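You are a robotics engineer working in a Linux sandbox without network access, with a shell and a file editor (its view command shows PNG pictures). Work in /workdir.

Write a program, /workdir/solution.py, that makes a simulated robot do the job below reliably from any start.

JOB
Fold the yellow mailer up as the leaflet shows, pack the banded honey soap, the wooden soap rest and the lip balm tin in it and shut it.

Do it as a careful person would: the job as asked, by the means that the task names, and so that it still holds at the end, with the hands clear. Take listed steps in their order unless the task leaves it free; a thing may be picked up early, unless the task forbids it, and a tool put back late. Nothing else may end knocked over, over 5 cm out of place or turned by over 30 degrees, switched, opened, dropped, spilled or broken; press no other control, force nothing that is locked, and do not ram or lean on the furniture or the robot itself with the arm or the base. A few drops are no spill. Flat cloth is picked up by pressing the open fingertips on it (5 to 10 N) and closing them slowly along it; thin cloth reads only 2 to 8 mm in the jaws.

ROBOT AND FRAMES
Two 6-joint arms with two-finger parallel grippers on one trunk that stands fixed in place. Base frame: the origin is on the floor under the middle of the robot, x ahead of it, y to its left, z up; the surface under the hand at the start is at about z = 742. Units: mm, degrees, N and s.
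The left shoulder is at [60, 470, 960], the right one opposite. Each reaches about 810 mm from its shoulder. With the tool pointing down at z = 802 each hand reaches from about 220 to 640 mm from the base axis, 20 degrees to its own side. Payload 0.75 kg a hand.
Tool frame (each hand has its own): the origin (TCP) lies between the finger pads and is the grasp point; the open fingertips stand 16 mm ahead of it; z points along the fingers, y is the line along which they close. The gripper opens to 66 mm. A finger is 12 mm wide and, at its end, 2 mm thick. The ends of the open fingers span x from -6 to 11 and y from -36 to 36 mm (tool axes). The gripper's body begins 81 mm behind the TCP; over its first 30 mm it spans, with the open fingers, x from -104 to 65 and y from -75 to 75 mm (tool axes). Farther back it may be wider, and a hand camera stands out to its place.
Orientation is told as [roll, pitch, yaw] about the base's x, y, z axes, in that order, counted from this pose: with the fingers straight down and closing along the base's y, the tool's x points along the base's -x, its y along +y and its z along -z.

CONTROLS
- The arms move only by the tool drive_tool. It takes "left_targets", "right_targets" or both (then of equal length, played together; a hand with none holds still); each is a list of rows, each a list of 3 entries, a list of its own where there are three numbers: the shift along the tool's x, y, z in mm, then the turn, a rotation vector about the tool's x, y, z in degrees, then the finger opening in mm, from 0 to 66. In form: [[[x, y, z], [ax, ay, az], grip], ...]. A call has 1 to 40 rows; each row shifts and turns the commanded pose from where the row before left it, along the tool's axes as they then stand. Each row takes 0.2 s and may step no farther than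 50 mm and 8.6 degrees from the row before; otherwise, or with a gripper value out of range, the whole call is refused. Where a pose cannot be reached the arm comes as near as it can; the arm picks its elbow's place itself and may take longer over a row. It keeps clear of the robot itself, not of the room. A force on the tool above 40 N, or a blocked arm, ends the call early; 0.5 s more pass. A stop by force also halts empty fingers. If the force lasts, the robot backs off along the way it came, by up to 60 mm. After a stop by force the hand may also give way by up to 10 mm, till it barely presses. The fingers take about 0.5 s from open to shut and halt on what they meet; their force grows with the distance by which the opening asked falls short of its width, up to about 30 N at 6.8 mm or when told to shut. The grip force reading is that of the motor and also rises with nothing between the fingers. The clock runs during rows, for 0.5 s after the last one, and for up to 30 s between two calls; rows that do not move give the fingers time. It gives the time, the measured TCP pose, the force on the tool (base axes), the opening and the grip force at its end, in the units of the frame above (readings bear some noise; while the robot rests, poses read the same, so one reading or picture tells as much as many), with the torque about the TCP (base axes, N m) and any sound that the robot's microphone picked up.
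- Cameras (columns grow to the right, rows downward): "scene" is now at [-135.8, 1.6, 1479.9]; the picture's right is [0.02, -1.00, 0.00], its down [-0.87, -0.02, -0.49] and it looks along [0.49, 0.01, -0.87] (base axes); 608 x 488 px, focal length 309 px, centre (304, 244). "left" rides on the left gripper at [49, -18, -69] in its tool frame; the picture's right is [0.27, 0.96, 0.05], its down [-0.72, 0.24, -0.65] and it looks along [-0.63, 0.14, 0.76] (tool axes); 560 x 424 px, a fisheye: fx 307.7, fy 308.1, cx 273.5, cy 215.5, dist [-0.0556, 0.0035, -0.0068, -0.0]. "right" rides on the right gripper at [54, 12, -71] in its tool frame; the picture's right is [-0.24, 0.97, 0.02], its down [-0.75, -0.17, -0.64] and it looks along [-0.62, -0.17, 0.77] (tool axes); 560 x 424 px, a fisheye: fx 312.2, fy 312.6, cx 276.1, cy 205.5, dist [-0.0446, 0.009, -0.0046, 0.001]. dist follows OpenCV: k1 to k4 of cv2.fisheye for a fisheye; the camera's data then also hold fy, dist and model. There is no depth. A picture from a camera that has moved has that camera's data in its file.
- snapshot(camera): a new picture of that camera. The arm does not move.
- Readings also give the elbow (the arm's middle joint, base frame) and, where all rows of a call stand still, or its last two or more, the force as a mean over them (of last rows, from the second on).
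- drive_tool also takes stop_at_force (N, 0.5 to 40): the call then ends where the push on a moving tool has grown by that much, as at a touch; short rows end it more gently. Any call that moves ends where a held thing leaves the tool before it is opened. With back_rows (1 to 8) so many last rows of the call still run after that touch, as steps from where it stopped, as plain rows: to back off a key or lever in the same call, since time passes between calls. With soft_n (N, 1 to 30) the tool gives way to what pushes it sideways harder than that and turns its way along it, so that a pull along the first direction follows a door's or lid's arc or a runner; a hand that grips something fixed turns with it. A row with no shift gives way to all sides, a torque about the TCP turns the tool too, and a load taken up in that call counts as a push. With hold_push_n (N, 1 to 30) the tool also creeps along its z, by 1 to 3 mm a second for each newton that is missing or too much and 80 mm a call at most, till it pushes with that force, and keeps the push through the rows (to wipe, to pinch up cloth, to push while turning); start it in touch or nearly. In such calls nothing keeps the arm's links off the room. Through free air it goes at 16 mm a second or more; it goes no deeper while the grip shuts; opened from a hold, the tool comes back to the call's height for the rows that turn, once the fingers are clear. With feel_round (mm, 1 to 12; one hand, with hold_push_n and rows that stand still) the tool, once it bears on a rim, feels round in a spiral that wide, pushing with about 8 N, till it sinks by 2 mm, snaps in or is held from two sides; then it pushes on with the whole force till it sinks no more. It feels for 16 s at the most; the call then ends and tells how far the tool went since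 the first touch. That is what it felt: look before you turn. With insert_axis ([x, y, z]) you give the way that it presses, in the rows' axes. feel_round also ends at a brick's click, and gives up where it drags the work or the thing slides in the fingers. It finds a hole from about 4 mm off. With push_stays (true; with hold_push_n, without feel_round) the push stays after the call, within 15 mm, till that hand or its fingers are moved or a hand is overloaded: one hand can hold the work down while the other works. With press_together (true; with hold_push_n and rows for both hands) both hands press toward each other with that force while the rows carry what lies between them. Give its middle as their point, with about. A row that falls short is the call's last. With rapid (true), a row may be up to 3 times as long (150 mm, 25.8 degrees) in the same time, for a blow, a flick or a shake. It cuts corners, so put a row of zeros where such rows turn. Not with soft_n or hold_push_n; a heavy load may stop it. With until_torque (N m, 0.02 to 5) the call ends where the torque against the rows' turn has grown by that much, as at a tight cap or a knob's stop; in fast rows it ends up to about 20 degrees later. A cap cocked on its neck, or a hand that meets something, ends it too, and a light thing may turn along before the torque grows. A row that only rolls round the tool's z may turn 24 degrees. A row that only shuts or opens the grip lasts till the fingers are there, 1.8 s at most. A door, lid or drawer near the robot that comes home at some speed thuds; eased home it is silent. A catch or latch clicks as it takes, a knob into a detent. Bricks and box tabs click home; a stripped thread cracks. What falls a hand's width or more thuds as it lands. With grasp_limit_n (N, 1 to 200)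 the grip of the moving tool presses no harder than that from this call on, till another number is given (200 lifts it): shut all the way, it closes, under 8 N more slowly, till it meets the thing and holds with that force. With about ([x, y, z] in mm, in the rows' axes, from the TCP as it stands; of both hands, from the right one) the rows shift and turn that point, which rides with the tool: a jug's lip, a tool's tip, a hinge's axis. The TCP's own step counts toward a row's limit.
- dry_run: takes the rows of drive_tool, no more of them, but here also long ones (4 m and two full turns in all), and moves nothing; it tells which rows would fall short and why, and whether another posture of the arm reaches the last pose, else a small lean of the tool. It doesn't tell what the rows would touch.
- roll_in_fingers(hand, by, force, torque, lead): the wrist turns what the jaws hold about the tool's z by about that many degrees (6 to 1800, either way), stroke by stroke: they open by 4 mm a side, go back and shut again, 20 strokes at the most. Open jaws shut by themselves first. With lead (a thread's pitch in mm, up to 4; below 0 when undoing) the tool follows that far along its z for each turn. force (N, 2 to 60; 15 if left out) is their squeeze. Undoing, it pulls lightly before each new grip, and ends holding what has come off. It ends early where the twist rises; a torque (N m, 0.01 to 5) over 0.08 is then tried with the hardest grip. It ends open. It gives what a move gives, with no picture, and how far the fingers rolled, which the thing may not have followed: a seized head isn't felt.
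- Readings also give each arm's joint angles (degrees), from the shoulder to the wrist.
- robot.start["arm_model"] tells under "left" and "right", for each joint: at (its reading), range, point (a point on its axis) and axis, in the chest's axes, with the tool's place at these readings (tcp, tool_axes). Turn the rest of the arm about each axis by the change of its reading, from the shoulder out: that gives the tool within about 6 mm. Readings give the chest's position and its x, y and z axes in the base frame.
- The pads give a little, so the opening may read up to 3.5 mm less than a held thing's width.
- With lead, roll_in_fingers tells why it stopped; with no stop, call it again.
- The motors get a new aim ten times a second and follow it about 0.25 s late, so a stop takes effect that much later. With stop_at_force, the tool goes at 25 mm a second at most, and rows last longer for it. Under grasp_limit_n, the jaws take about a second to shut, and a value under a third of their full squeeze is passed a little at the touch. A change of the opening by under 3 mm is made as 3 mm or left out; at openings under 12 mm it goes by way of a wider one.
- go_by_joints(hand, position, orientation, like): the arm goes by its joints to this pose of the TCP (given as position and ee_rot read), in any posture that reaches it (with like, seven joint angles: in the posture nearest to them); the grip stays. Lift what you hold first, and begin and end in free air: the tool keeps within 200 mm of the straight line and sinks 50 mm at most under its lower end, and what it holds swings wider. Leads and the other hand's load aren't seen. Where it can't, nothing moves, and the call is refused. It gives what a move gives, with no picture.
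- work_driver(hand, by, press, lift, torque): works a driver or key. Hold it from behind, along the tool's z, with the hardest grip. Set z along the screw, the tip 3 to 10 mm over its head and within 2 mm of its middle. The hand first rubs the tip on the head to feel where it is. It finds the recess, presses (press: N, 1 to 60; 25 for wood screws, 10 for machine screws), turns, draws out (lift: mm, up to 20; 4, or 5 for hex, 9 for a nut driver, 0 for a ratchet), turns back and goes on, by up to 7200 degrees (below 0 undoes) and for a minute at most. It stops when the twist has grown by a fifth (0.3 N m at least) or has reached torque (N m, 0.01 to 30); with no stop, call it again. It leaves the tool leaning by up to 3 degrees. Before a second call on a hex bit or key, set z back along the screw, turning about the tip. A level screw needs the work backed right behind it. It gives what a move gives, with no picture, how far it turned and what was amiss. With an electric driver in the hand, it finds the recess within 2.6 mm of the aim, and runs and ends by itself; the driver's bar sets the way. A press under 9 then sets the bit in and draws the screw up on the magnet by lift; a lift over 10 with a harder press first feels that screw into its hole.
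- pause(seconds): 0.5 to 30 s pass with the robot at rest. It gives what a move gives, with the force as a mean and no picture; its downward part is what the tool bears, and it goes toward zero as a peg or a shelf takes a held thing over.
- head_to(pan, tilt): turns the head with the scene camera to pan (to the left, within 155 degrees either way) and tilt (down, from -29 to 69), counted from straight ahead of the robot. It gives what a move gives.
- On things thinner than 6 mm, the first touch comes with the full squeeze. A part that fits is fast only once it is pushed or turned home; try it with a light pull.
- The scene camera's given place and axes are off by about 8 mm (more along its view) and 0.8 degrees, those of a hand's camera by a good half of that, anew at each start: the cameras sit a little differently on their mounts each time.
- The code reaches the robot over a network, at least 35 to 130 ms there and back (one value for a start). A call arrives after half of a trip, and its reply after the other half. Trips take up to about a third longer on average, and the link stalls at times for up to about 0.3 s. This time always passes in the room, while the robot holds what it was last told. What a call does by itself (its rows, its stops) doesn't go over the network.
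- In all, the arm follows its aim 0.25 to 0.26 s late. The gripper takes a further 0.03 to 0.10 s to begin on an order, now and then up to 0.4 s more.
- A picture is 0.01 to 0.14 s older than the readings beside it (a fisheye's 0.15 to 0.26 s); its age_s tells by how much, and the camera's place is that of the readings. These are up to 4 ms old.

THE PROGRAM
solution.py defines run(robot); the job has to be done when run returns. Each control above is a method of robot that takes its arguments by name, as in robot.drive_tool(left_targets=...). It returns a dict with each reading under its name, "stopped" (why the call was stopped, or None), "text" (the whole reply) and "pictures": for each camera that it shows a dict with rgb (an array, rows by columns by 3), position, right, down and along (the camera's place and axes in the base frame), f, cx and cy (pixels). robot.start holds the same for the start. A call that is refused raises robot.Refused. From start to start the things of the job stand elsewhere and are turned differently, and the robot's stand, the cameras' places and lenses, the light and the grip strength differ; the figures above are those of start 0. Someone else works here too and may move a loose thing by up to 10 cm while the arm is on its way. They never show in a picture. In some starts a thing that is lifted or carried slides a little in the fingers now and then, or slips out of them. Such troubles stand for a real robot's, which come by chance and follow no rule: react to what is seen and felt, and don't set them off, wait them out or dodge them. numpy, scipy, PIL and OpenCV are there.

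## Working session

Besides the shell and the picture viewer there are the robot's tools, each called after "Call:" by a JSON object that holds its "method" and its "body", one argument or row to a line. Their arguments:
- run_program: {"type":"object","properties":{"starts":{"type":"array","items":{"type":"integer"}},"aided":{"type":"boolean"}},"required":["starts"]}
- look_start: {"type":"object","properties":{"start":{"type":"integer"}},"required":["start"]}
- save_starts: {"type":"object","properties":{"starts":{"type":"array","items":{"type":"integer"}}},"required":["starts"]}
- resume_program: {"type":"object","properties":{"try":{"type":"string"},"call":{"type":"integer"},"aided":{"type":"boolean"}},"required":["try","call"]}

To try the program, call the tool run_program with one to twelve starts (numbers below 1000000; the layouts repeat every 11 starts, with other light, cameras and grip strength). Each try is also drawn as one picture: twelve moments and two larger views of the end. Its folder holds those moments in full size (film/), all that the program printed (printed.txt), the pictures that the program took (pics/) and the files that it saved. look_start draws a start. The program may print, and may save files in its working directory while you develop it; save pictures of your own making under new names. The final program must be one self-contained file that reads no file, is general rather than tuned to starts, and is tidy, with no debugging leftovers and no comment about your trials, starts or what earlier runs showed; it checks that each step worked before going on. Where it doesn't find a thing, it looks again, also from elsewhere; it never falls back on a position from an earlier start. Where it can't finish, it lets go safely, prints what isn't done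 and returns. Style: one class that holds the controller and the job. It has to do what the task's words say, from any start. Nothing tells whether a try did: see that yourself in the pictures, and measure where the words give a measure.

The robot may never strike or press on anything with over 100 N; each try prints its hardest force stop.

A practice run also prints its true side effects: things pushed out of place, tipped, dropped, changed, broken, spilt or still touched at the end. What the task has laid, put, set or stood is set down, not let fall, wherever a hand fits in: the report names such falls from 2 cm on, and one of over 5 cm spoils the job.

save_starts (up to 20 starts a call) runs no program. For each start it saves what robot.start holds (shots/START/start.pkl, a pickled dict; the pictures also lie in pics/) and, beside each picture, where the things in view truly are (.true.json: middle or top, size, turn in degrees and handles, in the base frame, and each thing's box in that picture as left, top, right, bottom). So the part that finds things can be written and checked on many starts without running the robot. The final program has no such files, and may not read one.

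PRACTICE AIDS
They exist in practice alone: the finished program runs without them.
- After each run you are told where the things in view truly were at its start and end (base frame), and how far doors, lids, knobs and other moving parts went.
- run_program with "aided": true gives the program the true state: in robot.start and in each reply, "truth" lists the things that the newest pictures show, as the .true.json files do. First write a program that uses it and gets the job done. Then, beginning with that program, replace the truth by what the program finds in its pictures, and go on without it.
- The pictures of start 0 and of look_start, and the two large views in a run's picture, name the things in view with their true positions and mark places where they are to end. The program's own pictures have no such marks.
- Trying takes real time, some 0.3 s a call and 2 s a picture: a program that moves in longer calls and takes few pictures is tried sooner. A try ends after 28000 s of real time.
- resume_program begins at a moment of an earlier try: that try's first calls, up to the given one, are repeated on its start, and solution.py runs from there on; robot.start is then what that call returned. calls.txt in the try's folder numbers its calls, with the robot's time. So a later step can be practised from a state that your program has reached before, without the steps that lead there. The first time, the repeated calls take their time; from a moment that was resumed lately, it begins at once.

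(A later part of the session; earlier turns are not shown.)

```bash
cd /workdir && cat src/i_pack.py src/j_lid.py src/k_job.py
```

```text
    # ------------------------------------------------------------------ packing

    def holding(self, hand):
        return self.reading[hand + "_grip_width"] > 30 and self.reading[hand + "_finger_force"] > 8 and self.grip[hand] == 0

    def grasp_axes(self, hand, thing):
        """Tool axes with the jaws across the thing's width and the gripper's body clear of the mailer."""
        spin = (thing["yaw"] * SIDE[hand] + 195) % 180 - 195
        card = self.outline(self.frames(self.state()))[0]
        point = np.r_[thing["place"], self.origin[2]]
        body = np.array([(-110, 0, -130), (-70, 0, -130), (0, 65, -105), (0, -65, -105), (50, 0, -100), (0, 45, -50), (0, -45, -50)])

        def room(axes):
            if abs(self.joints_for(hand, point, axes)[5]) > 168:
                return -1
            return min(np.linalg.norm(card[:, None] - (point + body @ axes.T), axis=2).min(), 50)
        spins = (-150, -180, -110, -30, 20) if thing["name"] == TIN else (spin, spin + 180)
        return max((self.attitude(hand, 0, 0, spin) @ turn(1, 10) for spin in spins), key=room)

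    def pick(self, hand, thing):
        """Takes a thing from the table and lifts it a little. Gives the thing as it was last seen."""
        for _ in range(5):
            point = np.r_[thing["place"], self.origin[2] + 5]
            above = dict(tip=point + 95 * UP, axes=self.grasp_axes(hand, thing), grip=66, step=20, wait=2)
            if np.linalg.norm(to_rotvec(self.aimed(hand)[1].T @ above["axes"])) > 20:
                self.move(hand, dict(tip=np.r_[self.aimed(hand)[0][:2], point[2] + 240]), dict(above, tip=point + 240 * UP, wait=0), free=True)
            self.move(hand, above, free=True)
            before, thing = thing, self.pinpoint(hand, thing)
            if thing["score"] < 0.4:
                raise Hindered(f"the {thing['name']} is no longer where it was seen")
            if np.linalg.norm(thing["place"] - before["place"]) < 6 and abs(sin(thing["yaw"] - before["yaw"])) < 0.1:
                break
        point = np.r_[thing["place"], self.origin[2] + 5]
        axes = turn(2, (thing["yaw"] - before["yaw"] + 90) % 180 - 90) @ above["axes"]
        self.move(hand, dict(tip=point + 28 * UP, axes=axes), step=12, free=True)
        self.settle(hand, 1.2)
        self.move(hand, dict(tip=point), step=5)
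        if self.miss(hand)[2] < 7:
            self.move(hand, dict(grip=0, wait=4))
            if abs(self.reading[hand + "_grip_width"] + 1 - thing["size"][1]) < 7:
                self.move(hand, dict(tip=point + 10 * UP), step=5)
                return thing
        self.move(hand, dict(grip=66, wait=3), above)
        raise Hindered(f"the fingers missed the {thing['name']}")

    def carry(self, hand, *stations, step=20.0):
        self.move(hand, *stations, step=step)
        if not self.holding(hand):
            raise Hindered("a thing slipped out of the fingers")

    def set_down(self, hand, level=0.0):
        """Lowers what the hand holds till it rests at this level over the table, and opens the jaws a little."""
        self.move(hand, dict(tip=np.r_[self.aimed(hand)[0][:2], self.origin[2] + level + 5], push=-3 * UP, wait=2), step=3)
        self.move(hand, dict(push=0 * UP), dict(grip=min(self.reading[hand + "_grip_width"] + 7, 66), wait=3))

    def elbow_room(self, x, y):
        """How far these places on the table are from where the blank and the fingers will go."""
        c = self.cut(self.size)
        span = c["b"] + 2 * c["h"]
        u, v = x - self.home[0], np.abs(y - self.home[1])
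        room = [np.hypot(np.maximum(np.maximum(front - u, u - back), 0), np.maximum(v - side, 0))
                for front, back, side in ((-60, 25, span + 50), (-130, 105, span + 12), (105, 290, c["b"] + c["h"]))]
        state = self.state()
        way = np.r_[self.home - state[:2], -state[2], np.zeros(len(CREASES))]
        swept = np.vstack([self.outline(self.frames(state + share * way))[0][:, :2] for share in np.linspace(0.2, 1, 9)])
        return np.min(room + [cKDTree(swept).query(np.stack([x, y], -1))[0]], 0)

    def make_room(self):
        """Sets the things to be packed aside where they lie in the way of the folding."""
        for name in (TIN, REST, SOAP):
            self.step(f"setting the {name} aside", partial(self.set_aside, name), partial(self.out_of_way, name), check_first=True)

    def out_of_way(self, name):
        thing = self.find(name)
        return bool(thing) and self.elbow_room(*thing["place"]) > 0.55 * thing["size"][0]

    def set_aside(self, name):
        """Moves a thing to the nearest free place that is out of the way, its length pointing ahead."""
        thing = self.find(name)
        if not thing:
            raise Unfinished(f"the {name} was not found")
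        view, radius = self.look("scene"), 0.55 * thing["size"][0]
        x, y = np.mgrid[180:720:4.0, -640:680:4.0]
        far = np.hypot(x - thing["place"][0], y - thing["place"][1])
        pixels = self.project(view, np.stack([x, y, np.full_like(x, self.origin[2])], -1))
        bare = (self.sample(view["mat"] | view["card"], pixels) > 0.5) | (far < radius + 25)
        free = 4 * cv2.distanceTransform(cv2.medianBlur(bare.astype(np.uint8), 5), cv2.DIST_L2, 3)
        cost = (far + 30 * np.maximum(radius + 14 - self.elbow_room(x, y), 0) + 4 * np.maximum(radius + 45 - free, 0)
                + 30 * np.maximum(np.abs(x - 425) - 125, 0))
        best = np.unravel_index(cost.argmin(), cost.shape)
        hand = HANDS[int(thing["place"][1] < self.origin[1])]
        self.pick(hand, thing)
        axes = self.grasp_axes(hand, dict(thing, place=(x[best], y[best]), yaw=0))
        self.carry(hand, dict(tip=np.array([x[best], y[best], self.origin[2] + 15]), axes=axes), step=8)
        self.set_down(hand)
        self.move(hand, dict(tip=self.aimed(hand)[0] + 60 * UP, grip=66), step=8)

    def put_in(self, hand, thing):
        """Lets a thing down along the back wall: soap and rest each in its half of the mailer, the tin on the rest."""
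        c, name = self.cut(self.size), thing["name"]
        u, v, level = min(c["a"] - thing["size"][0] / 2 - 1, 3), min(c["b"] - thing["size"][1] / 2 - 32, 40), CARD
        if name == TIN:
            u, v, level = 3, np.clip(SIDE[hand] * self.packed[REST], -v - 3, v + 3), CARD + THINGS[REST][2]
        elif name == REST and SIDE[hand] * self.packed[SOAP] > 0:
            v = -v

        def over(u, v, z, **more):
            return self.at(hand, (u, v, z), (14, 0, -180), **more)
        tip, axes = self.aimed(hand)
        path = [dict(tip=tip + 25 * UP, step=10)]
        if axes[0, 0] < 0.85 and abs(tip[1]) < 325:
            path.append(dict(tip=np.array([min(tip[0], 510), 325 * SIDE[hand], tip[2] + 25])))
        self.carry(hand, *path, over(-55, 270, 40), over(-30, c["b"] + 75, 40))
        path = [over(-25, c["b"] + 50, c["h"] + 30), over(u - 14, v, c["h"] + 30)]
        for shift in (0, 6, -6, 12):
            self.carry(hand, *path, over(u + shift, v, c["h"] + 22, step=8), over(u + shift, v, c["h"] - 8, step=8))
            if self.miss(hand)[2] < 6:
                break
            path = []
        self.carry(hand, over(u + shift, v, level + 20), step=8)
        self.set_down(hand, level)
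        self.move(hand, over(u - 8, v, level + 40, step=5), over(-25, v, c["h"] + 25, step=12), over(-50, v + 90, c["h"] + 45))

    def pack(self, name):
        thing = self.find(name)
        if not thing:
            raise Unfinished(f"the {name} was not found")
        hand = HANDS[int(thing["place"][1] < self.origin[1])]
        self.put_in(hand, self.pick(hand, thing))

    def lies_inside(self, name):
        """Whether the thing shows in the mailer, by its colour against the card's. Notes how far to the left it lies."""
        view, c = self.locate(*HANDS), self.cut(self.size)
        u, v = np.mgrid[-24:c["a"] - 6:2.0, 14 - c["b"]:c["b"] - 14:2.0]
        pixels = self.project(view, self.in_room(np.stack([u, v, np.full_like(u, 24)], -1)))
        red, green, blue = (self.sample(layer, pixels) + 1 for layer in cv2.split(view["colour"]))
        card = np.median(view["colour"][view["card"]], 0)
        own = green / red < card[1] / card[0] - 0.07 if name == REST else (blue / red > card[2] / card[0] + 0.3) & (green > 70)
        if name == TIN:
            own &= np.abs(v - self.packed[SOAP]) > 30
        if own.sum() < 120:
            return False
        self.packed[name] = np.percentile(v[own], (15, 85)).mean()
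        return True

    # ------------------------------------------------------------------ lid

    def hold_lid(self, hand):
        """Takes the upright lid from above, over the tuck flap, and presses the mailer on the table with it."""
        c = self.cut(self.size)

        def above(height, v=5, u=0, **more):
            return self.at(hand, (c["a"] + u, v, c["h"] + c["lid"] + height), (0, 16, 90), **more)
        self.move(hand, above(c["tuck"] + 25, 190, -60, grip=66), above(c["tuck"] + 22, 20), free=True)
        self.move(hand, above(-8, step=12), free=True)
        self.move(hand, dict(grip=0, wait=3), dict(push=-7 * UP))

    def fold_wing(self, hand):
        """One finger walks a wing round to the inside of the upright lid, then the jaws pinch it flat."""
        c = self.cut(self.size)

        def round_wing(radius, t, off=(0, 0, 0), **more):
            point = (c["a"] - radius * sin(t), c["lid_b"] + radius * cos(t), c["h"] + 0.56 * c["lid"])
            return self.at(hand, np.add(point, off), (0, 62, -90), **more)

        def finger(t, off=(0, 0, 0), force=0.0):
            radius = c["wing"] - np.interp(t, (90, 140), (15, 20))
            grip = np.clip(radius * sin(t) + 26, 15, 66)
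            return round_wing(radius, t, off, jaw=-grip / 2, grip=grip, push=(-force * cos(t), -force * sin(t), 0))
        self.move(hand, finger(0, (0, 30, 85)), finger(0, (25, 35, 30)), dict(finger(0, (25, 0, 0)), step=15), free=True)
        self.move(hand, *[finger(t, force=np.interp(t, (-10, 30), (0, 2.5))) for t in range(-10, 151, 20)], step=4)
        self.move(hand, round_wing(28, 172, grip=24), dict(grip=12, wait=3), step=5)
        self.dwell(6)
        self.move(hand, *[finger(t) for t in (160, 130, 100, 70)], finger(70, (0, 60, 25)), step=10)

    def hold_side(self, hand, force=13):
        """Presses the mailer on the table with both fingertips on the top of a side wall."""
        def top(above, out=0.0, **more):
            return self.at(hand, (32 - self.size[1] / 2, self.size[0] / 2 - 6 + out, self.size[2] + 5 + above), (0, 24, 90), **more)
        self.move(hand, top(60, 70, grip=46), top(12, step=12), top(10), free=True)
        self.settle(hand)
        self.move(hand, top(0, step=3), dict(push=-force * UP, wait=1))

    def on_tuck(self, lid, tuck, radius, v, off=0.0):
        """A point this far along the tuck flap and off its outer face, with the lid and the flap at these angles."""
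        c = self.cut(self.size)
        return np.array([c["a"] - c["lid"] * sin(lid) - radius * sin(lid + tuck) + off * cos(lid + tuck), v,
                         c["h"] + CARD / 2 + c["lid"] * cos(lid) + radius * cos(lid + tuck) + off * sin(lid + tuck)])

    def bend_tuck(self, hand):
        """Takes the tuck flap and bends it square, and no farther, as its spring is to hold the lid shut."""
        def pinched(t, radius=18, **more):
            lid = -t / 9
            return self.at(hand, self.on_tuck(lid, t, radius, 10 + radius / 2), (0, 22, -90, -lid - t), **more)
        above = pinched(0, 80, grip=60)
        self.move(hand, dict(above, tip=above["tip"] + (-50, 150 * SIDE[hand], 0)), above, free=True)
        self.move(hand, pinched(0, step=12), free=True)
        self.move(hand, dict(grip=0, wait=3), *[pinched(t, push=-3 * UP) for t in range(0, 97, 12)])
        self.dwell(5)
        self.move(hand, pinched(75), pinched(58), dict(grip=40, wait=2), pinched(58, 80, step=12))

    def tuck_in(self, hand):
        """Brings the lid down with its front edge in the open jaws, so that the tuck flap goes in behind the front wall."""
        c = self.cut(self.size)

        def near_finger(lid, tuck, force=0.0, off=1.5):
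            way = lid + tuck
            ahead, grip, down = np.interp(lid, (30, 70), (0, 15)), np.interp(lid, (10, 45), (66, 40)), np.interp(lid, (25, 58), (0, 4))
            return self.at(hand, self.on_tuck(lid, tuck, c["tuck"] - 26, -20, off), (ahead, 16, 90), grip / 2, grip=grip,
                           push=(-force * cos(way), 0, -force * sin(way) - down))
        lid, tuck = self.folds["lid"], self.folds["tuck flap"]
        above = near_finger(lid, tuck, off=45)
        self.move(hand, dict(above, tip=above["tip"] + (-20, 220 * SIDE[hand], 15)), above, dict(near_finger(lid, tuck, off=10), step=10), free=True)
        self.settle(hand)
        self.move(hand, *[near_finger(max(down, lid + 3), max(bent, tuck + 8), force)
                          for down, bent, force in ((0, 0, 1), (10, 78, 2.5), (25, 92, 3.5), (40, 104, 4), (52, 112, 4.5))], step=4)
        for lid in (58, 64, 71):
            self.move(hand, near_finger(lid, 112, 4.5), step=3)
        self.move(hand, self.on_lid(hand, 72, 3, 5, 44), step=3)
        self.let_go(OTHER[hand], rise=30, out=50)

    def on_lid(self, hand, lid, force, ahead=-5, grip=66):
        """A station with the far fingertip on the lid when it stands at this angle."""
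        c = self.cut(self.size)
        radius = c["lid"] - 38
        point = (c["a"] - radius * sin(lid), -20, c["h"] + CARD + radius * cos(lid))
        return self.at(hand, point, (ahead, 16, 90), -grip / 2, grip=grip, push=-force * UP)

    def press_lid(self, hand):
        self.move(hand, *[self.on_lid(hand, lid, force) for lid, force in ((76, 3), (90, 5), (90, 11))], step=3)
        self.dwell(8)
        self.let_go(hand, rise=50)

    # ------------------------------------------------------------------ the job

    def step(self, what, act, done, check_first=False):
        """Does a step, again if need be, till it is seen to be done."""
        if check_first and done():
            return
        for _ in range(TRIES):
            try:
                act()
                self.aside(*HANDS)
            except Hindered:
                self.let_go_safely()
            if done():
                return
        raise Unfinished(what + " did not work")

    def let_go_safely(self):
        for hand in filter(self.holding, HANDS):
            with suppress(Hindered):
                self.move(hand, dict(tip=np.r_[self.tip(hand)[0][:2], self.origin[2] + 3]), step=4, stop_at_force=12)
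            self.move(hand, dict(grip=66, wait=3))
        self.back_off()
        self.aside(*HANDS)

    def fold(self, act, crease, least, expected):
        """Folds a crease till it rests at the least angle or more. expected tells how the creases it moves should come to rest."""
        def done():
            self.folds.update(expected)
            self.locate(*HANDS, worked=tuple(expected))
            return self.folds[crease] >= next(enough) and self.agreed > 0.5
        enough = iter(np.linspace(least, least - 6, TRIES))
        self.step("folding the " + crease, act, done)

    def in_place(self):
        self.aside(*HANDS)
        self.locate(*HANDS)
        return np.abs(self.origin[:2] - self.home).max() < 7 and abs(self.yaw) < 2.5

    def lay_out(self):
        """Measures the blank and draws it to where both arms can work on it."""
        self.overview()
        self.touch_blank()
        self.let_go(*HANDS)
        self.survey()
        self.home = np.array([272 + self.size[1] / 2 + self.size[2], 0.0])
        self.make_room()
        self.step("drawing the blank into place", self.drag_blank, self.in_place, check_first=True)
        self.survey()
        self.step("drawing the blank into place", self.drag_blank, self.in_place, check_first=True)
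        self.home[0] = 380

    def back_wall(self):
        self.fold(self.raise_back, "back wall", 40, {"back wall": 58, "front wall": 58})
        self.loose = {"front wall", "back wall"}

    def front_wall(self):
        self.fold(self.raise_front, "front wall", 80, {"front wall": 85, "left front ear": -30, "right front ear": -30})

    def back_ear(self, hand):
        def act():
            self.hold(OTHER[hand], self.size[1] / 2 - 27, 42, (0, 12, 90), 14, via=(-25, 0, 100))
            self.locate(hand)
            self.fold_back_ear(hand)
            self.let_go(OTHER[hand])
        self.fold(act, hand + " back ear", 75, {hand + " back ear": 92})
        self.folds[hand + " back ear"] = 92

    def front_ear(self, hand):
        def act():
            self.hold_front_wall(OTHER[hand], 75)
            self.locate(hand)
            self.fold_front_ear(hand)
            self.unhand(OTHER[hand])
        self.fold(act, hand + " front ear", 75, {hand + " front ear": 92})
        self.folds[hand + " front ear"] = 92

    def outer_wall(self, hand):
        self.fold(partial(self.raise_side, hand), hand + " outer wall", 30, {hand + " outer wall": 45, "front wall": 88})
        self.loose |= {hand + " outer wall", hand + " wall top"}

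    def inner_wall(self, hand):
        holder, creases = OTHER[hand], [hand + part for part in SIDE_CREASES]

        def act():
            if holder + " outer wall" not in self.loose:
                self.hold_front_wall(holder, 88)
            else:
                if not 85 <= self.folds["front wall"] <= 91:
                    self.hold_front_wall(holder, 90 if self.folds["front wall"] < 85 else 86)
                    self.unhand(holder)
                    self.aside(holder)
                    self.locate(*HANDS, worked=["front wall"])
                self.draw_back_wall(holder)
                self.folds["back wall"] = 90
            self.locate(hand)
            self.roll_side(hand)
            self.lock_side(hand)
            self.unhand(*HANDS)
            self.aside(holder)
            self.press_wall_top(hand)

        def done():
            self.loose -= set(creases)
            self.folds.update(dict.fromkeys(creases, 90))
            self.locate(*HANDS, worked=creases[:1])
            if self.clicks >= clicks + 2 and self.folds[creases[0]] > 82:
                self.folds[creases[0]] = 90
                return True
            self.loose |= set(creases[:2])
            self.folds.update(dict.fromkeys(creases[1:], 0))
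            self.locate(*HANDS, worked=creases[1:])
            return False
        clicks = self.clicks
        self.step(f"locking the {hand} side wall", act, done)

    def contents(self, name):
        self.loose = {"lid"}
        self.folds.update({"front wall": 90, "back wall": 90})
        self.step("packing the " + name, partial(self.pack, name), partial(self.lies_inside, name))

    def wing(self, hand):
        def act():
            self.hold_lid(OTHER[hand])
            self.locate(hand)
            self.fold_wing(hand)
            self.unhand(OTHER[hand])
        self.fold(act, hand + " lid wing", 90, {hand + " lid wing": 98})

    def tuck_flap(self):
        def act():
            self.hold_side("right")
            self.locate("left")
            self.bend_tuck("left")
            self.let_go("right", rise=30, out=50)
        self.fold(act, "tuck flap", 30, {"tuck flap": 52})

    def lid(self):
        def act():
            if self.folds["lid"] < 70:
                self.hold_side("right")
                self.locate("left")
                self.tuck_in("left")
            else:
                above = self.on_lid("left", 70, 0)
                self.move("left", dict(above, tip=above["tip"] + 50 * UP), free=True)
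            self.press_lid("left")

        def done():
            self.move_both({hand: [self.lookout(hand, 45), dict(wait=10)] for hand in HANDS}, step=20, free=True)
            self.folds.update({"lid": 90, "tuck flap": 90})
            self.locate(*HANDS, worked=["lid"])
            self.aside(*HANDS)
            if self.folds["lid"] > 86 and self.agreed > 0.6:
                return True
            self.locate(*HANDS, worked=["tuck flap", "lid", "tuck flap"])
            return False
        self.step("shutting the lid", act, done)

    def stages(self):
        """The job in the leaflet's order."""
        yield "lay the blank out", self.lay_out
        yield "raise the back wall", self.back_wall
        yield "raise the front wall", self.front_wall
        for hand in HANDS[::-1]:
            yield f"fold in the {hand} back ear", partial(self.back_ear, hand)
            yield f"fold in the {hand} front ear", partial(self.front_ear, hand)
        for hand in HANDS[::-1]:
            yield f"raise the {hand} side", partial(self.outer_wall, hand)
        for hand in HANDS:
            yield f"lock the {hand} side", partial(self.inner_wall, hand)
        for name in THINGS:
            yield f"pack the {name}", partial(self.contents, name)
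        for hand in HANDS:
            yield f"fold the {hand} wing", partial(self.wing, hand)
        yield "fold the tuck flap", self.tuck_flap
        yield "shut the lid", self.lid

    def run(self):
        stages = list(self.stages())
        try:
            while stages:
                stages[0][1]()
                del stages[0]
        except (Unfinished, self.robot.Refused) as trouble:
            with suppress(Unfinished, self.robot.Refused):
                self.let_go_safely()
            print(f"Stopped: {trouble}. Not done: {', '.join(what for what, _ in stages)}.")


def run(robot):
    MailerJob(robot).run()
```

```bash
cd /workdir && cat src/b_kin.py src/d_see.py src/e_locate.py src/ee_things.py
```

```text
    # ------------------------------------------------------------------ kinematics

    @staticmethod
    def forward(hand, q):
        """TCP position and tool axes at these joint angles."""
        upper = turn(2, q[0]) @ turn(1, q[1])
        fore = upper @ turn(1, q[2])
        axes = fore @ turn(2, q[3]) @ turn(1, q[4]) @ turn(2, q[5])
        return SHOULDER * [1, SIDE[hand], 1] + upper @ UPPER_ARM + fore[:, 2] * FOREARM + axes[:, 2] * HAND, axes

    @staticmethod
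    def inverse(hand, position, axes, near):
        """Joint angles of a TCP pose, elbow up and the wrist nearest to the posture given."""
        w = position - axes[:, 2] * HAND - SHOULDER * [1, SIDE[hand], 1]
        upper, span = np.linalg.norm(UPPER_ARM), np.linalg.norm(w)
        crank = np.arctan2(UPPER_ARM[0], UPPER_ARM[2])
        bend = np.arccos(np.clip((span ** 2 - upper ** 2 - FOREARM ** 2) / (2 * upper * FOREARM), -1, 1))
        lean = np.arctan2(np.hypot(w[0], w[1]), w[2]) - np.arctan2(FOREARM * np.sin(bend), upper + FOREARM * np.cos(bend))
        arm = np.degrees([np.arctan2(w[1], w[0]), lean - crank, bend + crank])
        m = (turn(2, arm[0]) @ turn(1, arm[1] + arm[2])).T @ axes
        wrist = np.degrees([np.arctan2(m[1, 2], m[0, 2]), np.arccos(np.clip(m[2, 2], -1, 1)), np.arctan2(m[2, 1], -m[2, 0])])
        flipped = (wrist * [1, -1, 1] + [360, 180, 360]) % 360 - 180
        return np.r_[arm, min((wrist, flipped), key=lambda c: np.abs(c - near[3:]).sum())]

    def read_pose(self, hand):
        roll, pitch, yaw = self.reading[hand + "_ee_rot"]
        return np.array(self.reading[hand + "_position"]), turn(2, yaw) @ turn(1, pitch) @ turn(0, roll) @ TOOL_DOWN

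    def read_joints(self, hand):
        """The motors' joint angles, with the same sense of turning for both arms."""
        told = np.delete(self.reading[hand + "_joint angles"], 2) * np.where([1, 0, 0, 1, 0, 1], -SIDE[hand], 1)
        return self.inverse(hand, *self.read_pose(hand), told)

    def tip(self, hand):
        """Where the middle of the fingertips truly is, and the true tool axes."""
        position, axes = self.forward(hand, self.read_joints(hand) + self.zero[hand])
        return position + axes @ TIP, axes

    # ------------------------------------------------------------------ cameras

    def look(self, camera):
        """A new picture, with the arms' angles and with how yellow each pixel is."""
        return self.prepare(camera, self.robot.snapshot(camera=camera)["pictures"][camera])

    def prepare(self, camera, picture):
        view = dict(picture, camera=camera, joints={h: self.read_joints(h) for h in HANDS},
                    opening={h: self.reading[h + "_grip_width"] for h in HANDS})
        left, _, right = np.linalg.svd(np.stack([view["right"], view["down"], view["along"]], 1))
        place, axes = np.array(view["position"], float), left @ right
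        if camera != "scene":
            position, tool = self.read_pose(camera)
            place, axes = tool.T @ (place - position), tool.T @ axes
        view["seat"] = place, axes
        view["colour"] = colour = self.balanced(view)
        red, green, blue = cv2.split(cv2.GaussianBlur(colour, (0, 0), 1.0))
        view["yellow"] = colour[..., 0] - colour[..., 2]
        view["card"] = (red - blue > 0.22 * (red + blue + 20)) & (green - blue > 0.4 * (red - blue))
        view["mat"] = (green > 1.12 * red) & (green > 0.45 * MAT[1]) & ~view["card"]
        view["clear"] = view["mat"] | ((green > 0.8 * MAT[1]) & ~view["card"])
        view["shade"] = np.log(np.maximum(cv2.GaussianBlur(colour[..., 0] + view["yellow"], (0, 0), 0.6), 0) + 20)
        return view

    def balanced(self, view):
        """The picture with the camera's brightness and colour cast taken out, going by the table's mat."""
        x, y = np.meshgrid(np.arange(220, 620, 8.0), np.arange(-420, 560, 8.0))
        pixels = self.project(view, np.stack([x, y, np.full_like(x, self.origin[2])], -1))
        table = cv2.remap(view["rgb"], pixels.astype(np.float32), None, cv2.INTER_LINEAR).reshape(-1, 3).astype(float)
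        table = table[(table[:, 2] > 0.62 * table[:, :2].max(1)) & (table[:, 1] > 25)]
        if len(table) < 50:
            return view["rgb"].astype(np.float32)
        mat = np.median(table[table[:, 1] >= 0.62 * np.percentile(table[:, 1], 80)], 0)
        return (view["rgb"] * (MAT / np.maximum(mat, 1))).astype(np.float32)

    def camera_pose(self, view):
        camera = view["camera"]
        place = view["seat"][0] + self.mount[camera][:3]
        axes = from_rotvec(self.mount[camera][3:]) @ view["seat"][1]
        if camera == "scene":
            return place, axes
        position, tool = self.forward(camera, view["joints"][camera] + self.zero[camera])
        return position + tool @ place, tool @ axes

    def project(self, view, points, pose=None):
        place, axes = pose or self.camera_pose(view)
        p = (points - place) @ axes
        if "dist" in view:
            radius = np.hypot(p[..., 0], p[..., 1]) + 1e-9
            angle = np.minimum(np.arctan2(radius, p[..., 2]), 1.4)
            scale = angle * np.polyval(np.r_[view["dist"][::-1], 1], angle ** 2) / radius
        else:
            scale = 1 / np.maximum(p[..., 2], 1)
        return np.stack([view["cx"] + view["f"] * scale * p[..., 0],
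                         view["cy"] + view.get("fy", view["f"]) * scale * p[..., 1]], -1)

    def rays(self, view, pixels):
        pixels = np.asarray(pixels, float)
        x, y = (pixels[..., 0] - view["cx"]) / view["f"], (pixels[..., 1] - view["cy"]) / view.get("fy", view["f"])
        depth = np.ones_like(x)
        if "dist" in view:
            angle = radius = np.hypot(x, y) + 1e-9
            for _ in range(10):
                angle = radius / np.polyval(np.r_[view["dist"][::-1], 1], angle ** 2)
            depth = radius / np.tan(angle)
        return unit(np.stack([x, y, depth], -1)) @ self.camera_pose(view)[1].T

    def on_level(self, view, pixels, height):
        place, rays = self.camera_pose(view)[0], self.rays(view, pixels)
        return place + rays * ((height - place[2]) / np.minimum(rays[..., 2:], -1e-3))

    @staticmethod
    def sample(image, pixels, outside=0.0):
        return map_coordinates(np.asarray(image, np.float32), [pixels[..., 1], pixels[..., 0]], order=1, cval=outside)

    # ------------------------------------------------------------------ the flat blank

    def rim(self, size):
        """Points along the straight stretches of the flat blank's outline, and their outward normals."""
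        c = self.cut(size)
        a, b, h = c["a"], c["b"], c["h"]
        wall, ear, wing = a + h, b - 3 + c["ear"], c["lid_b"] + c["wing"]
        lid, inner = wall + c["lid"], b + h + c["top"] + c["inner"]
        tuck = lid + c["tuck"]
        stretches = [
            (-wall, 14, -wall, b - 8, 12), (1.7 - wall, b - 3, 3.3 - wall, ear - 29, 3),
            (4.3 - wall, ear - 26, 17 - wall, ear - 2, 3), (20 - wall, ear, -a - 9, ear, 5),
            (2.6 - a, b + h + 4, 5.2 - a, inner - 3, 8), (-0.3 * a, inner, 0.3 * a, inner, 6),
            (a - 5.2, inner - 3, a - 2.6, b + h + 4, 8), (a + 9, ear, wall - 20, ear, 5),
            (wall - 17, ear - 2, wall - 4.3, ear - 26, 3), (wall + 0.92 * a, wing, lid - 27, wing, 5),
            (lid - 23, wing - 2, lid - 6.4, b - 10, 7), (lid + 3, c["tuck_b"], tuck - 24, c["tuck_b"], 4),
            (tuck, c["tuck_b"] - 24, tuck, 0, 10)]
        points, normals = [], []
        for u0, v0, u1, v1, count in stretches:
            share = (np.arange(count)[:, None] + 0.5) / count
            points.append([u0, v0, CARD] + share * [u1 - u0, v1 - v0, 0])
            normals.append(np.tile(unit([v0 - v1, u1 - u0, 0]), (count, 1)))
        points, normals = np.vstack(points), np.vstack(normals)
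        return np.vstack([points, points * [1, -1, 1]]), np.vstack([normals, normals * [1, -1, 1]])

    def match_rim(self, view, reach, pose=None):
        """Seeks the step from card to mat across each point of the outline, up to reach pixels away."""
        points, normals = self.rim(self.size)
        pixels = self.project(view, self.in_room(points), pose)
        along = unit(self.project(view, self.in_room(points + np.cross(normals, UP)), pose) - pixels)
        out = np.stack([-along[:, 1], along[:, 0]], 1)
        out *= np.sign(((self.project(view, self.in_room(points + normals), pose) - pixels) * out).sum(1))[:, None]
        return (*self.seek_step(view, pixels, out, reach, "mat"), out)

    def seek_step(self, view, pixels, out, reach, beyond):
        """Seeks where the card ends along each line through these pixels. Gives which were found, and where."""
        offsets = np.arange(-reach - 6, reach + 6.01, 0.5)
        line = pixels[:, None] + offsets[None, :, None] * out[:, None]
        yellow = self.sample(view["yellow"], line)
        drop = (yellow[:, 10:-14] - yellow[:, 14:-10]) * (
            (self.sample(view[beyond], line)[:, 24:] > 0.5) & (self.sample(view["card"], line)[:, 5:-19] > 0.5))
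        best, index = drop.argmax(1), np.arange(len(pixels))
        found = (drop[index, best] > 15) & (best > 0) & (best < drop.shape[1] - 1)
        flank = yellow[index[:, None], best[:, None] + np.arange(6, 19)]
        shift = (((flank - flank[:, -1:]) / np.maximum(flank[:, :1] - flank[:, -1:], 1)).sum(1) - 6.5) / 2
        return found, pixels + out * (offsets[best + 12] + np.clip(shift, -2, 2))[:, None]

    def rim_errors(self, view, match, points, pose=None):
        found, pixels, out = match
        return ((self.project(view, points[found], pose) - pixels[found]) * out[found]).sum(1)

    def find_blank(self, view):
        """Finds the flat blank in the scene picture. Gives the share of its outline that was seen."""
        x, y = np.meshgrid(np.arange(-100, 1000, 4.0), np.arange(-700, 700, 4.0), indexing="ij")
        pixels = self.project(view, np.stack([x, y, np.full_like(x, self.origin[2])], -1))
        card = self.sample(view["card"], pixels) - self.sample(view["mat"], pixels)
        points, normals = self.rim(self.size)
        best = -np.inf
        for yaw in range(-180, 180, 4):
            pattern = np.zeros((161, 161), np.float32)
            for depth in (-30, -20, -10, 10, 20):
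                cells = np.round((points + depth * normals) @ turn(2, yaw).T / 4).astype(int) + 80
                np.add.at(pattern, (cells[:, 0], cells[:, 1]), -np.sign(depth))
            _, score, _, (column, row) = cv2.minMaxLoc(cv2.matchTemplate(card, pattern, cv2.TM_CCORR))
            if score > best:
                best, self.yaw = score, float(yaw)
                self.origin = np.array([x[row + 80, 0], y[0, column + 80], self.origin[2]])
        usual = self.size.copy()
        for reach in (10, 6, 4, 2):
            match = self.match_rim(view, reach)

            def errors(p):
                self.origin, self.yaw, self.size = np.r_[p[:2], self.origin[2]], p[2], p[3:]
                return np.r_[self.rim_errors(view, match, self.in_room(self.rim(self.size)[0])), (p[3:] - usual) / 20]
            errors(least_squares(errors, np.r_[self.origin[:2], self.yaw, self.size], loss="soft_l1", f_scale=reach / 6).x)
        return match[0].mean()

    def align_camera(self, view):
        """The pose of a hand's camera from the blank's outline alone, or None."""
        place, axes = self.camera_pose(view)
        points, normals = self.rim(self.size)
        inside = self.in_room(np.vstack([points - 4 * normals, points - 12 * normals]))
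        outside = self.in_room(np.vstack([points + 4 * normals, points + 12 * normals]))
        card, mat = (np.pad(view[k], 100) for k in ("card", "mat"))
        shifts = np.stack(np.meshgrid(np.arange(-60, 61, 4), np.arange(-60, 61, 4)), -1).reshape(-1, 1, 2)
        guesses = []
        for roll in range(-8, 9, 2):
            pose = place, axes @ turn(2, roll)
            hits = True
            for image, where in ((card, inside), (mat, outside)):
                cells = np.clip(np.round(self.project(view, where, pose)).astype(int) + shifts + 100, 0,
                                np.array(card.shape[::-1]) - 1)
                hits = hits & image[cells[..., 1], cells[..., 0]]
            score = hits.sum(1)
            dx, dy = np.degrees(shifts[score.argmax(), 0] / view["f"])
            guesses.append((score.max(), to_rotvec(turn(2, roll) @ from_rotvec([dy, -dx, 0]))))
        results, rim = [], self.in_room(points)

        def posed(p):
            return place + p[:3], axes @ from_rotvec(p[3:])
        for _, swing in sorted(guesses, key=lambda g: -g[0])[:3]:
            p = np.r_[np.zeros(3), swing]
            for reach in (20, 12, 6, 3):
                match = self.match_rim(view, reach, posed(p))
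                p = least_squares(lambda p: np.r_[self.rim_errors(view, match, rim, posed(p)), p[:3] / 20, p[3:] / 8],
                                  p, loss="cauchy", f_scale=reach / 5, max_nfev=12).x
            results.append(((np.abs(self.rim_errors(view, match, rim, posed(p))) < 1).sum(), posed(p)))
        agreed, pose = max(results, key=lambda r: r[0])
        return pose if agreed >= 35 else None

    def adjust(self, views, matches):
        """Fits the blank, the joints' zeros and the cameras' seats to all pictures of the outline."""
        cameras = HANDS + ("scene",)
        spread = np.r_[[1.0, 0.6, 0.6, 3, 3, 3] * 2, [5, 5, 5, 0.4, 0.4, 0.4] * 2, [8, 8, 10, 0.8, 0.8, 0.8]]

        def errors(p):
            self.origin, self.yaw, self.size = p[:3], p[3], p[4:7]
            self.zero = dict(zip(HANDS, p[7:19].reshape(2, 6)))
            self.mount = dict(zip(cameras, p[19:].reshape(3, 6)))
            rim = self.in_room(self.rim(self.size)[0])
            seen = np.concatenate([self.rim_errors(v, m, rim) for v, m in zip(views, matches)])
            felt = [self.lowest(hand, q) - self.origin[2] - CARD for hand, q in self.touches]
            return np.r_[np.sign(seen) * np.sqrt(2 * np.sqrt(1 + seen ** 2) - 2), 6 * np.array(felt), 1.5 * p[7:] / spread]
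        start = np.concatenate([self.origin, [self.yaw], self.size] + [self.zero[h] for h in HANDS]
                               + [self.mount[c] for c in cameras])
        return np.median(np.abs(errors(least_squares(errors, start, x_scale="jac", max_nfev=30).x)))

    def turn_head(self, gaze):
        self.robot.head_to(pan=gaze[0], tilt=gaze[1])
        self.dwell(0.5)

    def overview(self):
        """Finds the flat blank with the head's camera, the hands out of the way."""
        self.park()
        for self.gaze in GAZES:
            self.turn_head(self.gaze)
            scene = self.look("scene")
            if self.find_blank(scene) > 0.5:
                return scene
        raise Unfinished("the flat mailer was not found")

    def views_of_blank(self, hand):
        """Pictures of the blank from several postures of an arm, each with the outline that was found in it."""
        stands = [((-20, 110, 200), (-10, -10, -90)), ((30, 190, 90), (0, 35, -90)), ((90, 70, 110), (5, 5, -170)),
                  ((-60, 90, 110), (25, 0, -40)), ((-50, 80, 130), (-15, 25, 0)), ((0, 20, 140), (0, 15, 75)),
                  ((-45, 265, 165), (5, 25, -75))]
        for offset, attitude in stands:
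            tip, axes = self.origin + np.array(offset) * [1, SIDE[hand], 1], self.attitude(hand, *attitude)
            tip[0] = np.clip(tip[0], 300, 470)
            while self.stretch(hand, tip, axes) > 580:
                tip[1] += 5 * SIDE[hand]
            self.move(hand, dict(tip=tip, axes=axes, grip=66, wait=2), step=40, free=True)
            view = self.look(hand)
            pose = self.align_camera(view)
            if pose:
                yield view, self.match_rim(view, 2, pose)
        self.move(hand, self.parked(hand), step=40, free=True)

    def survey(self):
        """Measures the blank and, from pictures of it, how far each arm and camera is from its readings."""
        for _ in range(3):
            scene = self.overview()
            seen = [list(self.views_of_blank(hand)) for hand in HANDS]
            match = self.match_rim(scene, 2)
            unmoved = self.match_rim(self.look("scene"), 2)[0].sum() > 0.85 * match[0].sum()
            if unmoved and min(map(len, seen)) >= 4:
                views, matches = zip((scene, match), *seen[0], *seen[1])
                self.adjust(views, matches)
                if self.adjust(views, [self.match_rim(v, 4) for v in views]) < 1:
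                    self.model = self.make_model()
                    return
        raise Unfinished("the blank could not be measured")

    # ------------------------------------------------------------------ the mailer as it is folded

    def edges(self, view, frames):
        """The panels' edges in a picture: which face bounds each, its pixel and outward normal, whether it shows and stands free."""
        pose = self.camera_pose(view)
        points, along, out, normal = self.outline(frames)
        rays, far = unit(points - pose[0]), np.linalg.norm(points - pose[0], axis=1)
        across = unit(np.cross(along, rays))
        across *= np.sign((across * out).sum(1) + 1e-9)[:, None]
        face = np.sign((across * normal).sum(1))[:, None] * CARD / 2
        pixels = self.project(view, points + face * normal, pose)
        outward = unit(self.project(view, points + face * normal + across, pose) - pixels)
        shows = (self.first_hit(frames, pose[0], rays) > far - 4) & (self.model["length"] > 0)
        free = shows & np.isinf(self.first_hit(frames, pose[0], unit(points + 4 * across - pose[0])))
        return face, pixels, outward, shows, free

    def cover(self, views, state):
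        """How much card, less background, the mailer would cover in the pictures, in square mm."""
        points, total = self.outline(self.frames(state))[0], 0.0
        for view in views:
            canvas = np.zeros(view["card"].shape, np.uint8)
            pixels = np.round(8 * self.project(view, points, view["pose"])).astype(np.int32)
            for corners in np.split(pixels, np.flatnonzero(np.diff(self.model["panel"])) + 1):
                cv2.fillPoly(canvas, [corners], 1, shift=3)
            covered = canvas.view(bool)
            total += view["scale"] ** 2 * (np.count_nonzero(covered & view["card"]) - np.count_nonzero(covered & view["clear"]))
        return total

    def on_lines(self, views, state):
        """How well the edges within the outline lie on the dull lines of the cut card and on changes of shade, in mm of edge."""
        frames, total = self.frames(state), 0.0
        points = self.outline(frames)[0]
        for view in views:
            _, _, outward, shows, _ = self.edges(view, frames)
            pixels, step = self.project(view, points[shows], view["pose"]), outward[shows] * (1 + 2 / view["scale"])
            inner, middle, outer = (self.sample(view["shade"], pixels + k * step) for k in (-1, 0, 1))
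            contrast = (inner + outer) / 2 - middle + 0.3 * np.abs(inner - outer)
            within = self.sample(view["card"], pixels - 1.5 * step) * self.sample(view["card"], pixels + 1.5 * step)
            total += self.model["length"][shows] @ (within * (np.tanh(np.maximum(contrast, 0) / 0.3) - 0.2))
        return total

    def scan(self, views, state, name, angles, weight):
        """The state with this crease at the best of these angles."""
        mask = np.arange(len(state)) == 3 + CREASES.index(name)
        return max((np.where(mask, angle, state) for angle in angles),
                   key=lambda s: self.on_lines(views, s) + (weight and weight * self.cover(views, s)))

    def match_edges(self, view, state, reach):
        """Seeks the step from card to background across the edges that stand free, up to reach pixels away."""
        face, pixels, outward, _, free = self.edges(view, self.frames(state))
        found, pixels = self.seek_step(view, pixels, outward, reach, "clear")
        return face, free.sum(), (found & free, pixels, outward)

    def fit(self, views, state, loose):
        """Fits the mailer's place and its loose creases to the free edges. Also gives the share of them that agree."""
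        index, first = [0, 1, 2] + [3 + CREASES.index(name) for name in loose], state
        state = state.copy()

        def misses(p):
            state[index] = p
            points, _, _, normal = self.outline(self.frames(state))
            return np.concatenate([self.rim_errors(view, match, points + face * normal, view["pose"])
                                   for view, (face, _, match) in zip(views, matches)])
        for reach in (10, 6, 4):
            matches = [self.match_edges(view, state, round(reach / view["scale"]) + 1) for view in views]
            left = misses(least_squares(lambda p: np.r_[damped(misses(p), reach / 5), (p - first[index]) / 10], state[index], max_nfev=8).x)
        return state, np.count_nonzero(np.abs(left) < 2) / max(sum(free for _, free, _ in matches), 1)

    def search(self, views, state, loose):
        """Climbs to the state that covers the card best."""
        moves = np.eye(len(state))[[0, 1, 2] + [3 + CREASES.index(name) for name in loose if name in ("back wall", "lid")]]
        moves[2] /= 3
        best = self.cover(views, state)
        for size in (24, 12, 6, 3):
            for _ in range(12):
                before = best
                for move in np.vstack([moves, -moves]) * size:
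                    score = self.cover(views, state + move)
                    if score > best + 30:
                        best, state = score, state + move
                if best == before:
                    break
        return state

    def interpret(self, views, worked):
        """Takes the mailer's place and folds from pictures. The creases that were worked on may stand at any angle."""
        for view in views:
            view["pose"] = self.camera_pose(view)
            view["scale"] = np.linalg.norm(view["pose"][0] - self.origin) / view["f"]
        held = set() if len(views) > 2 else {"front wall"}
        loose = [name for name in CREASES if name in self.loose - held or name in worked]
        state = self.search(views, self.state(), loose)
        state = self.fit(views, state, [name for name in loose if name in CREASES[:3]])[0]
        for name in worked:
            state = self.scan(views, state, name, np.arange(-60 if "ear" in name else 0, 92 if "wall" in name or name == "lid" else 112, 5), 2 if name in CREASES[2:4] or "outer" in name else 0.1)
        state, agreed = self.fit(views, state, loose)
        if "front wall" in worked and state[3] > 82:
            state = self.scan(views, state, "front wall", np.arange(81, 97), 0)
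        self.adopt(state)
        return agreed

    def locate(self, *hands, worked=()):
        """Looks where the mailer is and how it is folded, with the head's camera and those of these hands."""
        views, before = [self.look(camera) for camera in ("scene",) + hands], self.state()
        self.agreed = self.interpret(views, worked)
        if self.agreed < 0.4:
            places = [np.r_[x, y, yaw, before[3:]] for x in range(260, 561, 50) for y in range(-250, 251, 50) for yaw in range(-60, 61, 20)]
            self.adopt(max(places, key=partial(self.cover, views)))
            self.interpret(views, ())
        moved = np.linalg.norm(self.origin[:2] - before[:2]) > 15
        if self.agreed < 0.6 or moved:
            self.agreed = self.interpret(views, worked)
        if self.agreed < 0.3:
            self.adopt(before)
            raise Hindered("the mailer was lost from sight")
        if moved and len(hands) < 2:
            raise Hindered("the mailer is not where the hand was to hold it")
        return views[0]
    # ------------------------------------------------------------------ finding the things

    @staticmethod
    def looks(name, cell, yaw, scale):
        """How a thing stands out from the mat from above, in red, blue and brightness, and the area that counts."""
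        length, width, _ = np.array(THINGS[name]) * scale
        x, y = np.mgrid[-64:64.1:cell, -64:64.1:cell]
        along, across = np.abs(x * cos(yaw) + y * sin(yaw)), np.abs(y * cos(yaw) - x * sin(yaw))
        outside = np.hypot(x, y) - 0.47 * width if name == TIN else np.maximum(along - length / 2, across - width / 2)
        white, honey, wood = (0.25, 0.1, 0.3), (0.35, -0.5, 0.17), (0.5, 0.0, -0.35)
        tint = np.where((along < 0.26 * length)[..., None], white, honey) if name == SOAP else white if name == TIN else wood
        picture, area = np.clip(0.5 - outside / (cell + 2), 0, 1)[..., None] * tint, outside < 7 + 3 * cell
        picture = (picture - picture[area].mean(0)) * area[..., None]
        return picture / np.linalg.norm(picture), area.astype(float)

    def match_thing(self, name, view, low, high, cell, yaws, scales):
        """The best match for a thing between two corners on the table."""
        x, y = np.mgrid[low[0]:high[0]:cell, low[1]:high[1]:cell]
        pixels = self.project(view, np.stack([x, y, np.full_like(x, self.origin[2] + THINGS[name][2])], -1))
        red, green, blue = cv2.split(np.log(8 + cv2.GaussianBlur(cv2.remap(
            view["colour"], pixels.astype(np.float32), None, cv2.INTER_LINEAR, borderValue=MAT.tolist()), (0, 0), 0.6 + 1.4 / cell)))
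        layers = [np.clip(red - green, -0.4, 0.5), np.maximum(blue - green, -0.9), np.maximum(green, 3.8) / 2]
        grey = np.log(8 + np.median(view["colour"][np.abs(view["colour"][..., 1] - 38) < 25], 0))
        own = {SOAP: (blue - green < -0.25) | (green > 5), REST: (red - green > grey[0] - grey[1] + 0.1) & (blue - green > -0.5),
               TIN: (green > 4.85) & (blue - green > -0.2)}[name].astype(np.float32)
        best = dict(score=-1.0)
        for yaw in yaws:
            for scale in scales:
                picture, area = self.looks(name, cell, yaw, scale)
                spread = cv2.filter2D(sum(layer ** 2 for layer in layers), -1, area) - sum(
                    cv2.filter2D(layer, -1, area) ** 2 for layer in layers) / area.sum()
                scores = sum(cv2.filter2D(layer, -1, picture[..., k]) for k, layer in enumerate(layers)) / np.sqrt(spread + 0.002 * area.sum())
                scores *= np.minimum(cv2.filter2D(own, -1, area) / (0.25 * area.sum()), 1)
                spot = np.unravel_index(scores.argmax(), scores.shape)
                if scores[spot] > best["score"]:
                    best = dict(name=name, score=scores[spot], place=np.array([x[spot], y[spot]]), yaw=yaw, size=np.array(THINGS[name]) * scale)
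        return best

    def spot(self, name, view, low=(210, -620), high=(720, 680)):
        return self.match_thing(name, view, low, high, 4.0, [0] if name == TIN else range(0, 180, 15), [1])

    def find(self, name):
        """Seeks a thing on the table, with the head turned several ways and then with the hands' cameras."""
        self.park()
        thing = self.spot(name, self.look("scene"))
        if thing["score"] < 0.53:
            self.aside(*HANDS)
            sightings = [thing] + [self.spot(name, self.look(hand)) for hand in HANDS]
            for gaze in GAZES[1:] + (self.gaze,):
                self.turn_head(gaze)
                sightings.append(self.spot(name, self.look("scene")))
            thing = max(sightings, key=lambda sighting: sighting["score"])
        return thing if thing["score"] > 0.45 else None

    def pinpoint(self, hand, thing):
        """The thing's exact place and turn, from the camera of the hand above it."""
        name, view = thing["name"], self.look(hand)
        thing = self.spot(name, view, thing["place"] - 150, thing["place"] + 150)
        yaws = [0] if name == TIN else thing["yaw"] + np.arange(-10, 10.1, 2.5)
        return self.match_thing(name, view, thing["place"] - 76, thing["place"] + 76, 1.0, yaws, np.linspace(0.92, 1.1, 5))
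```

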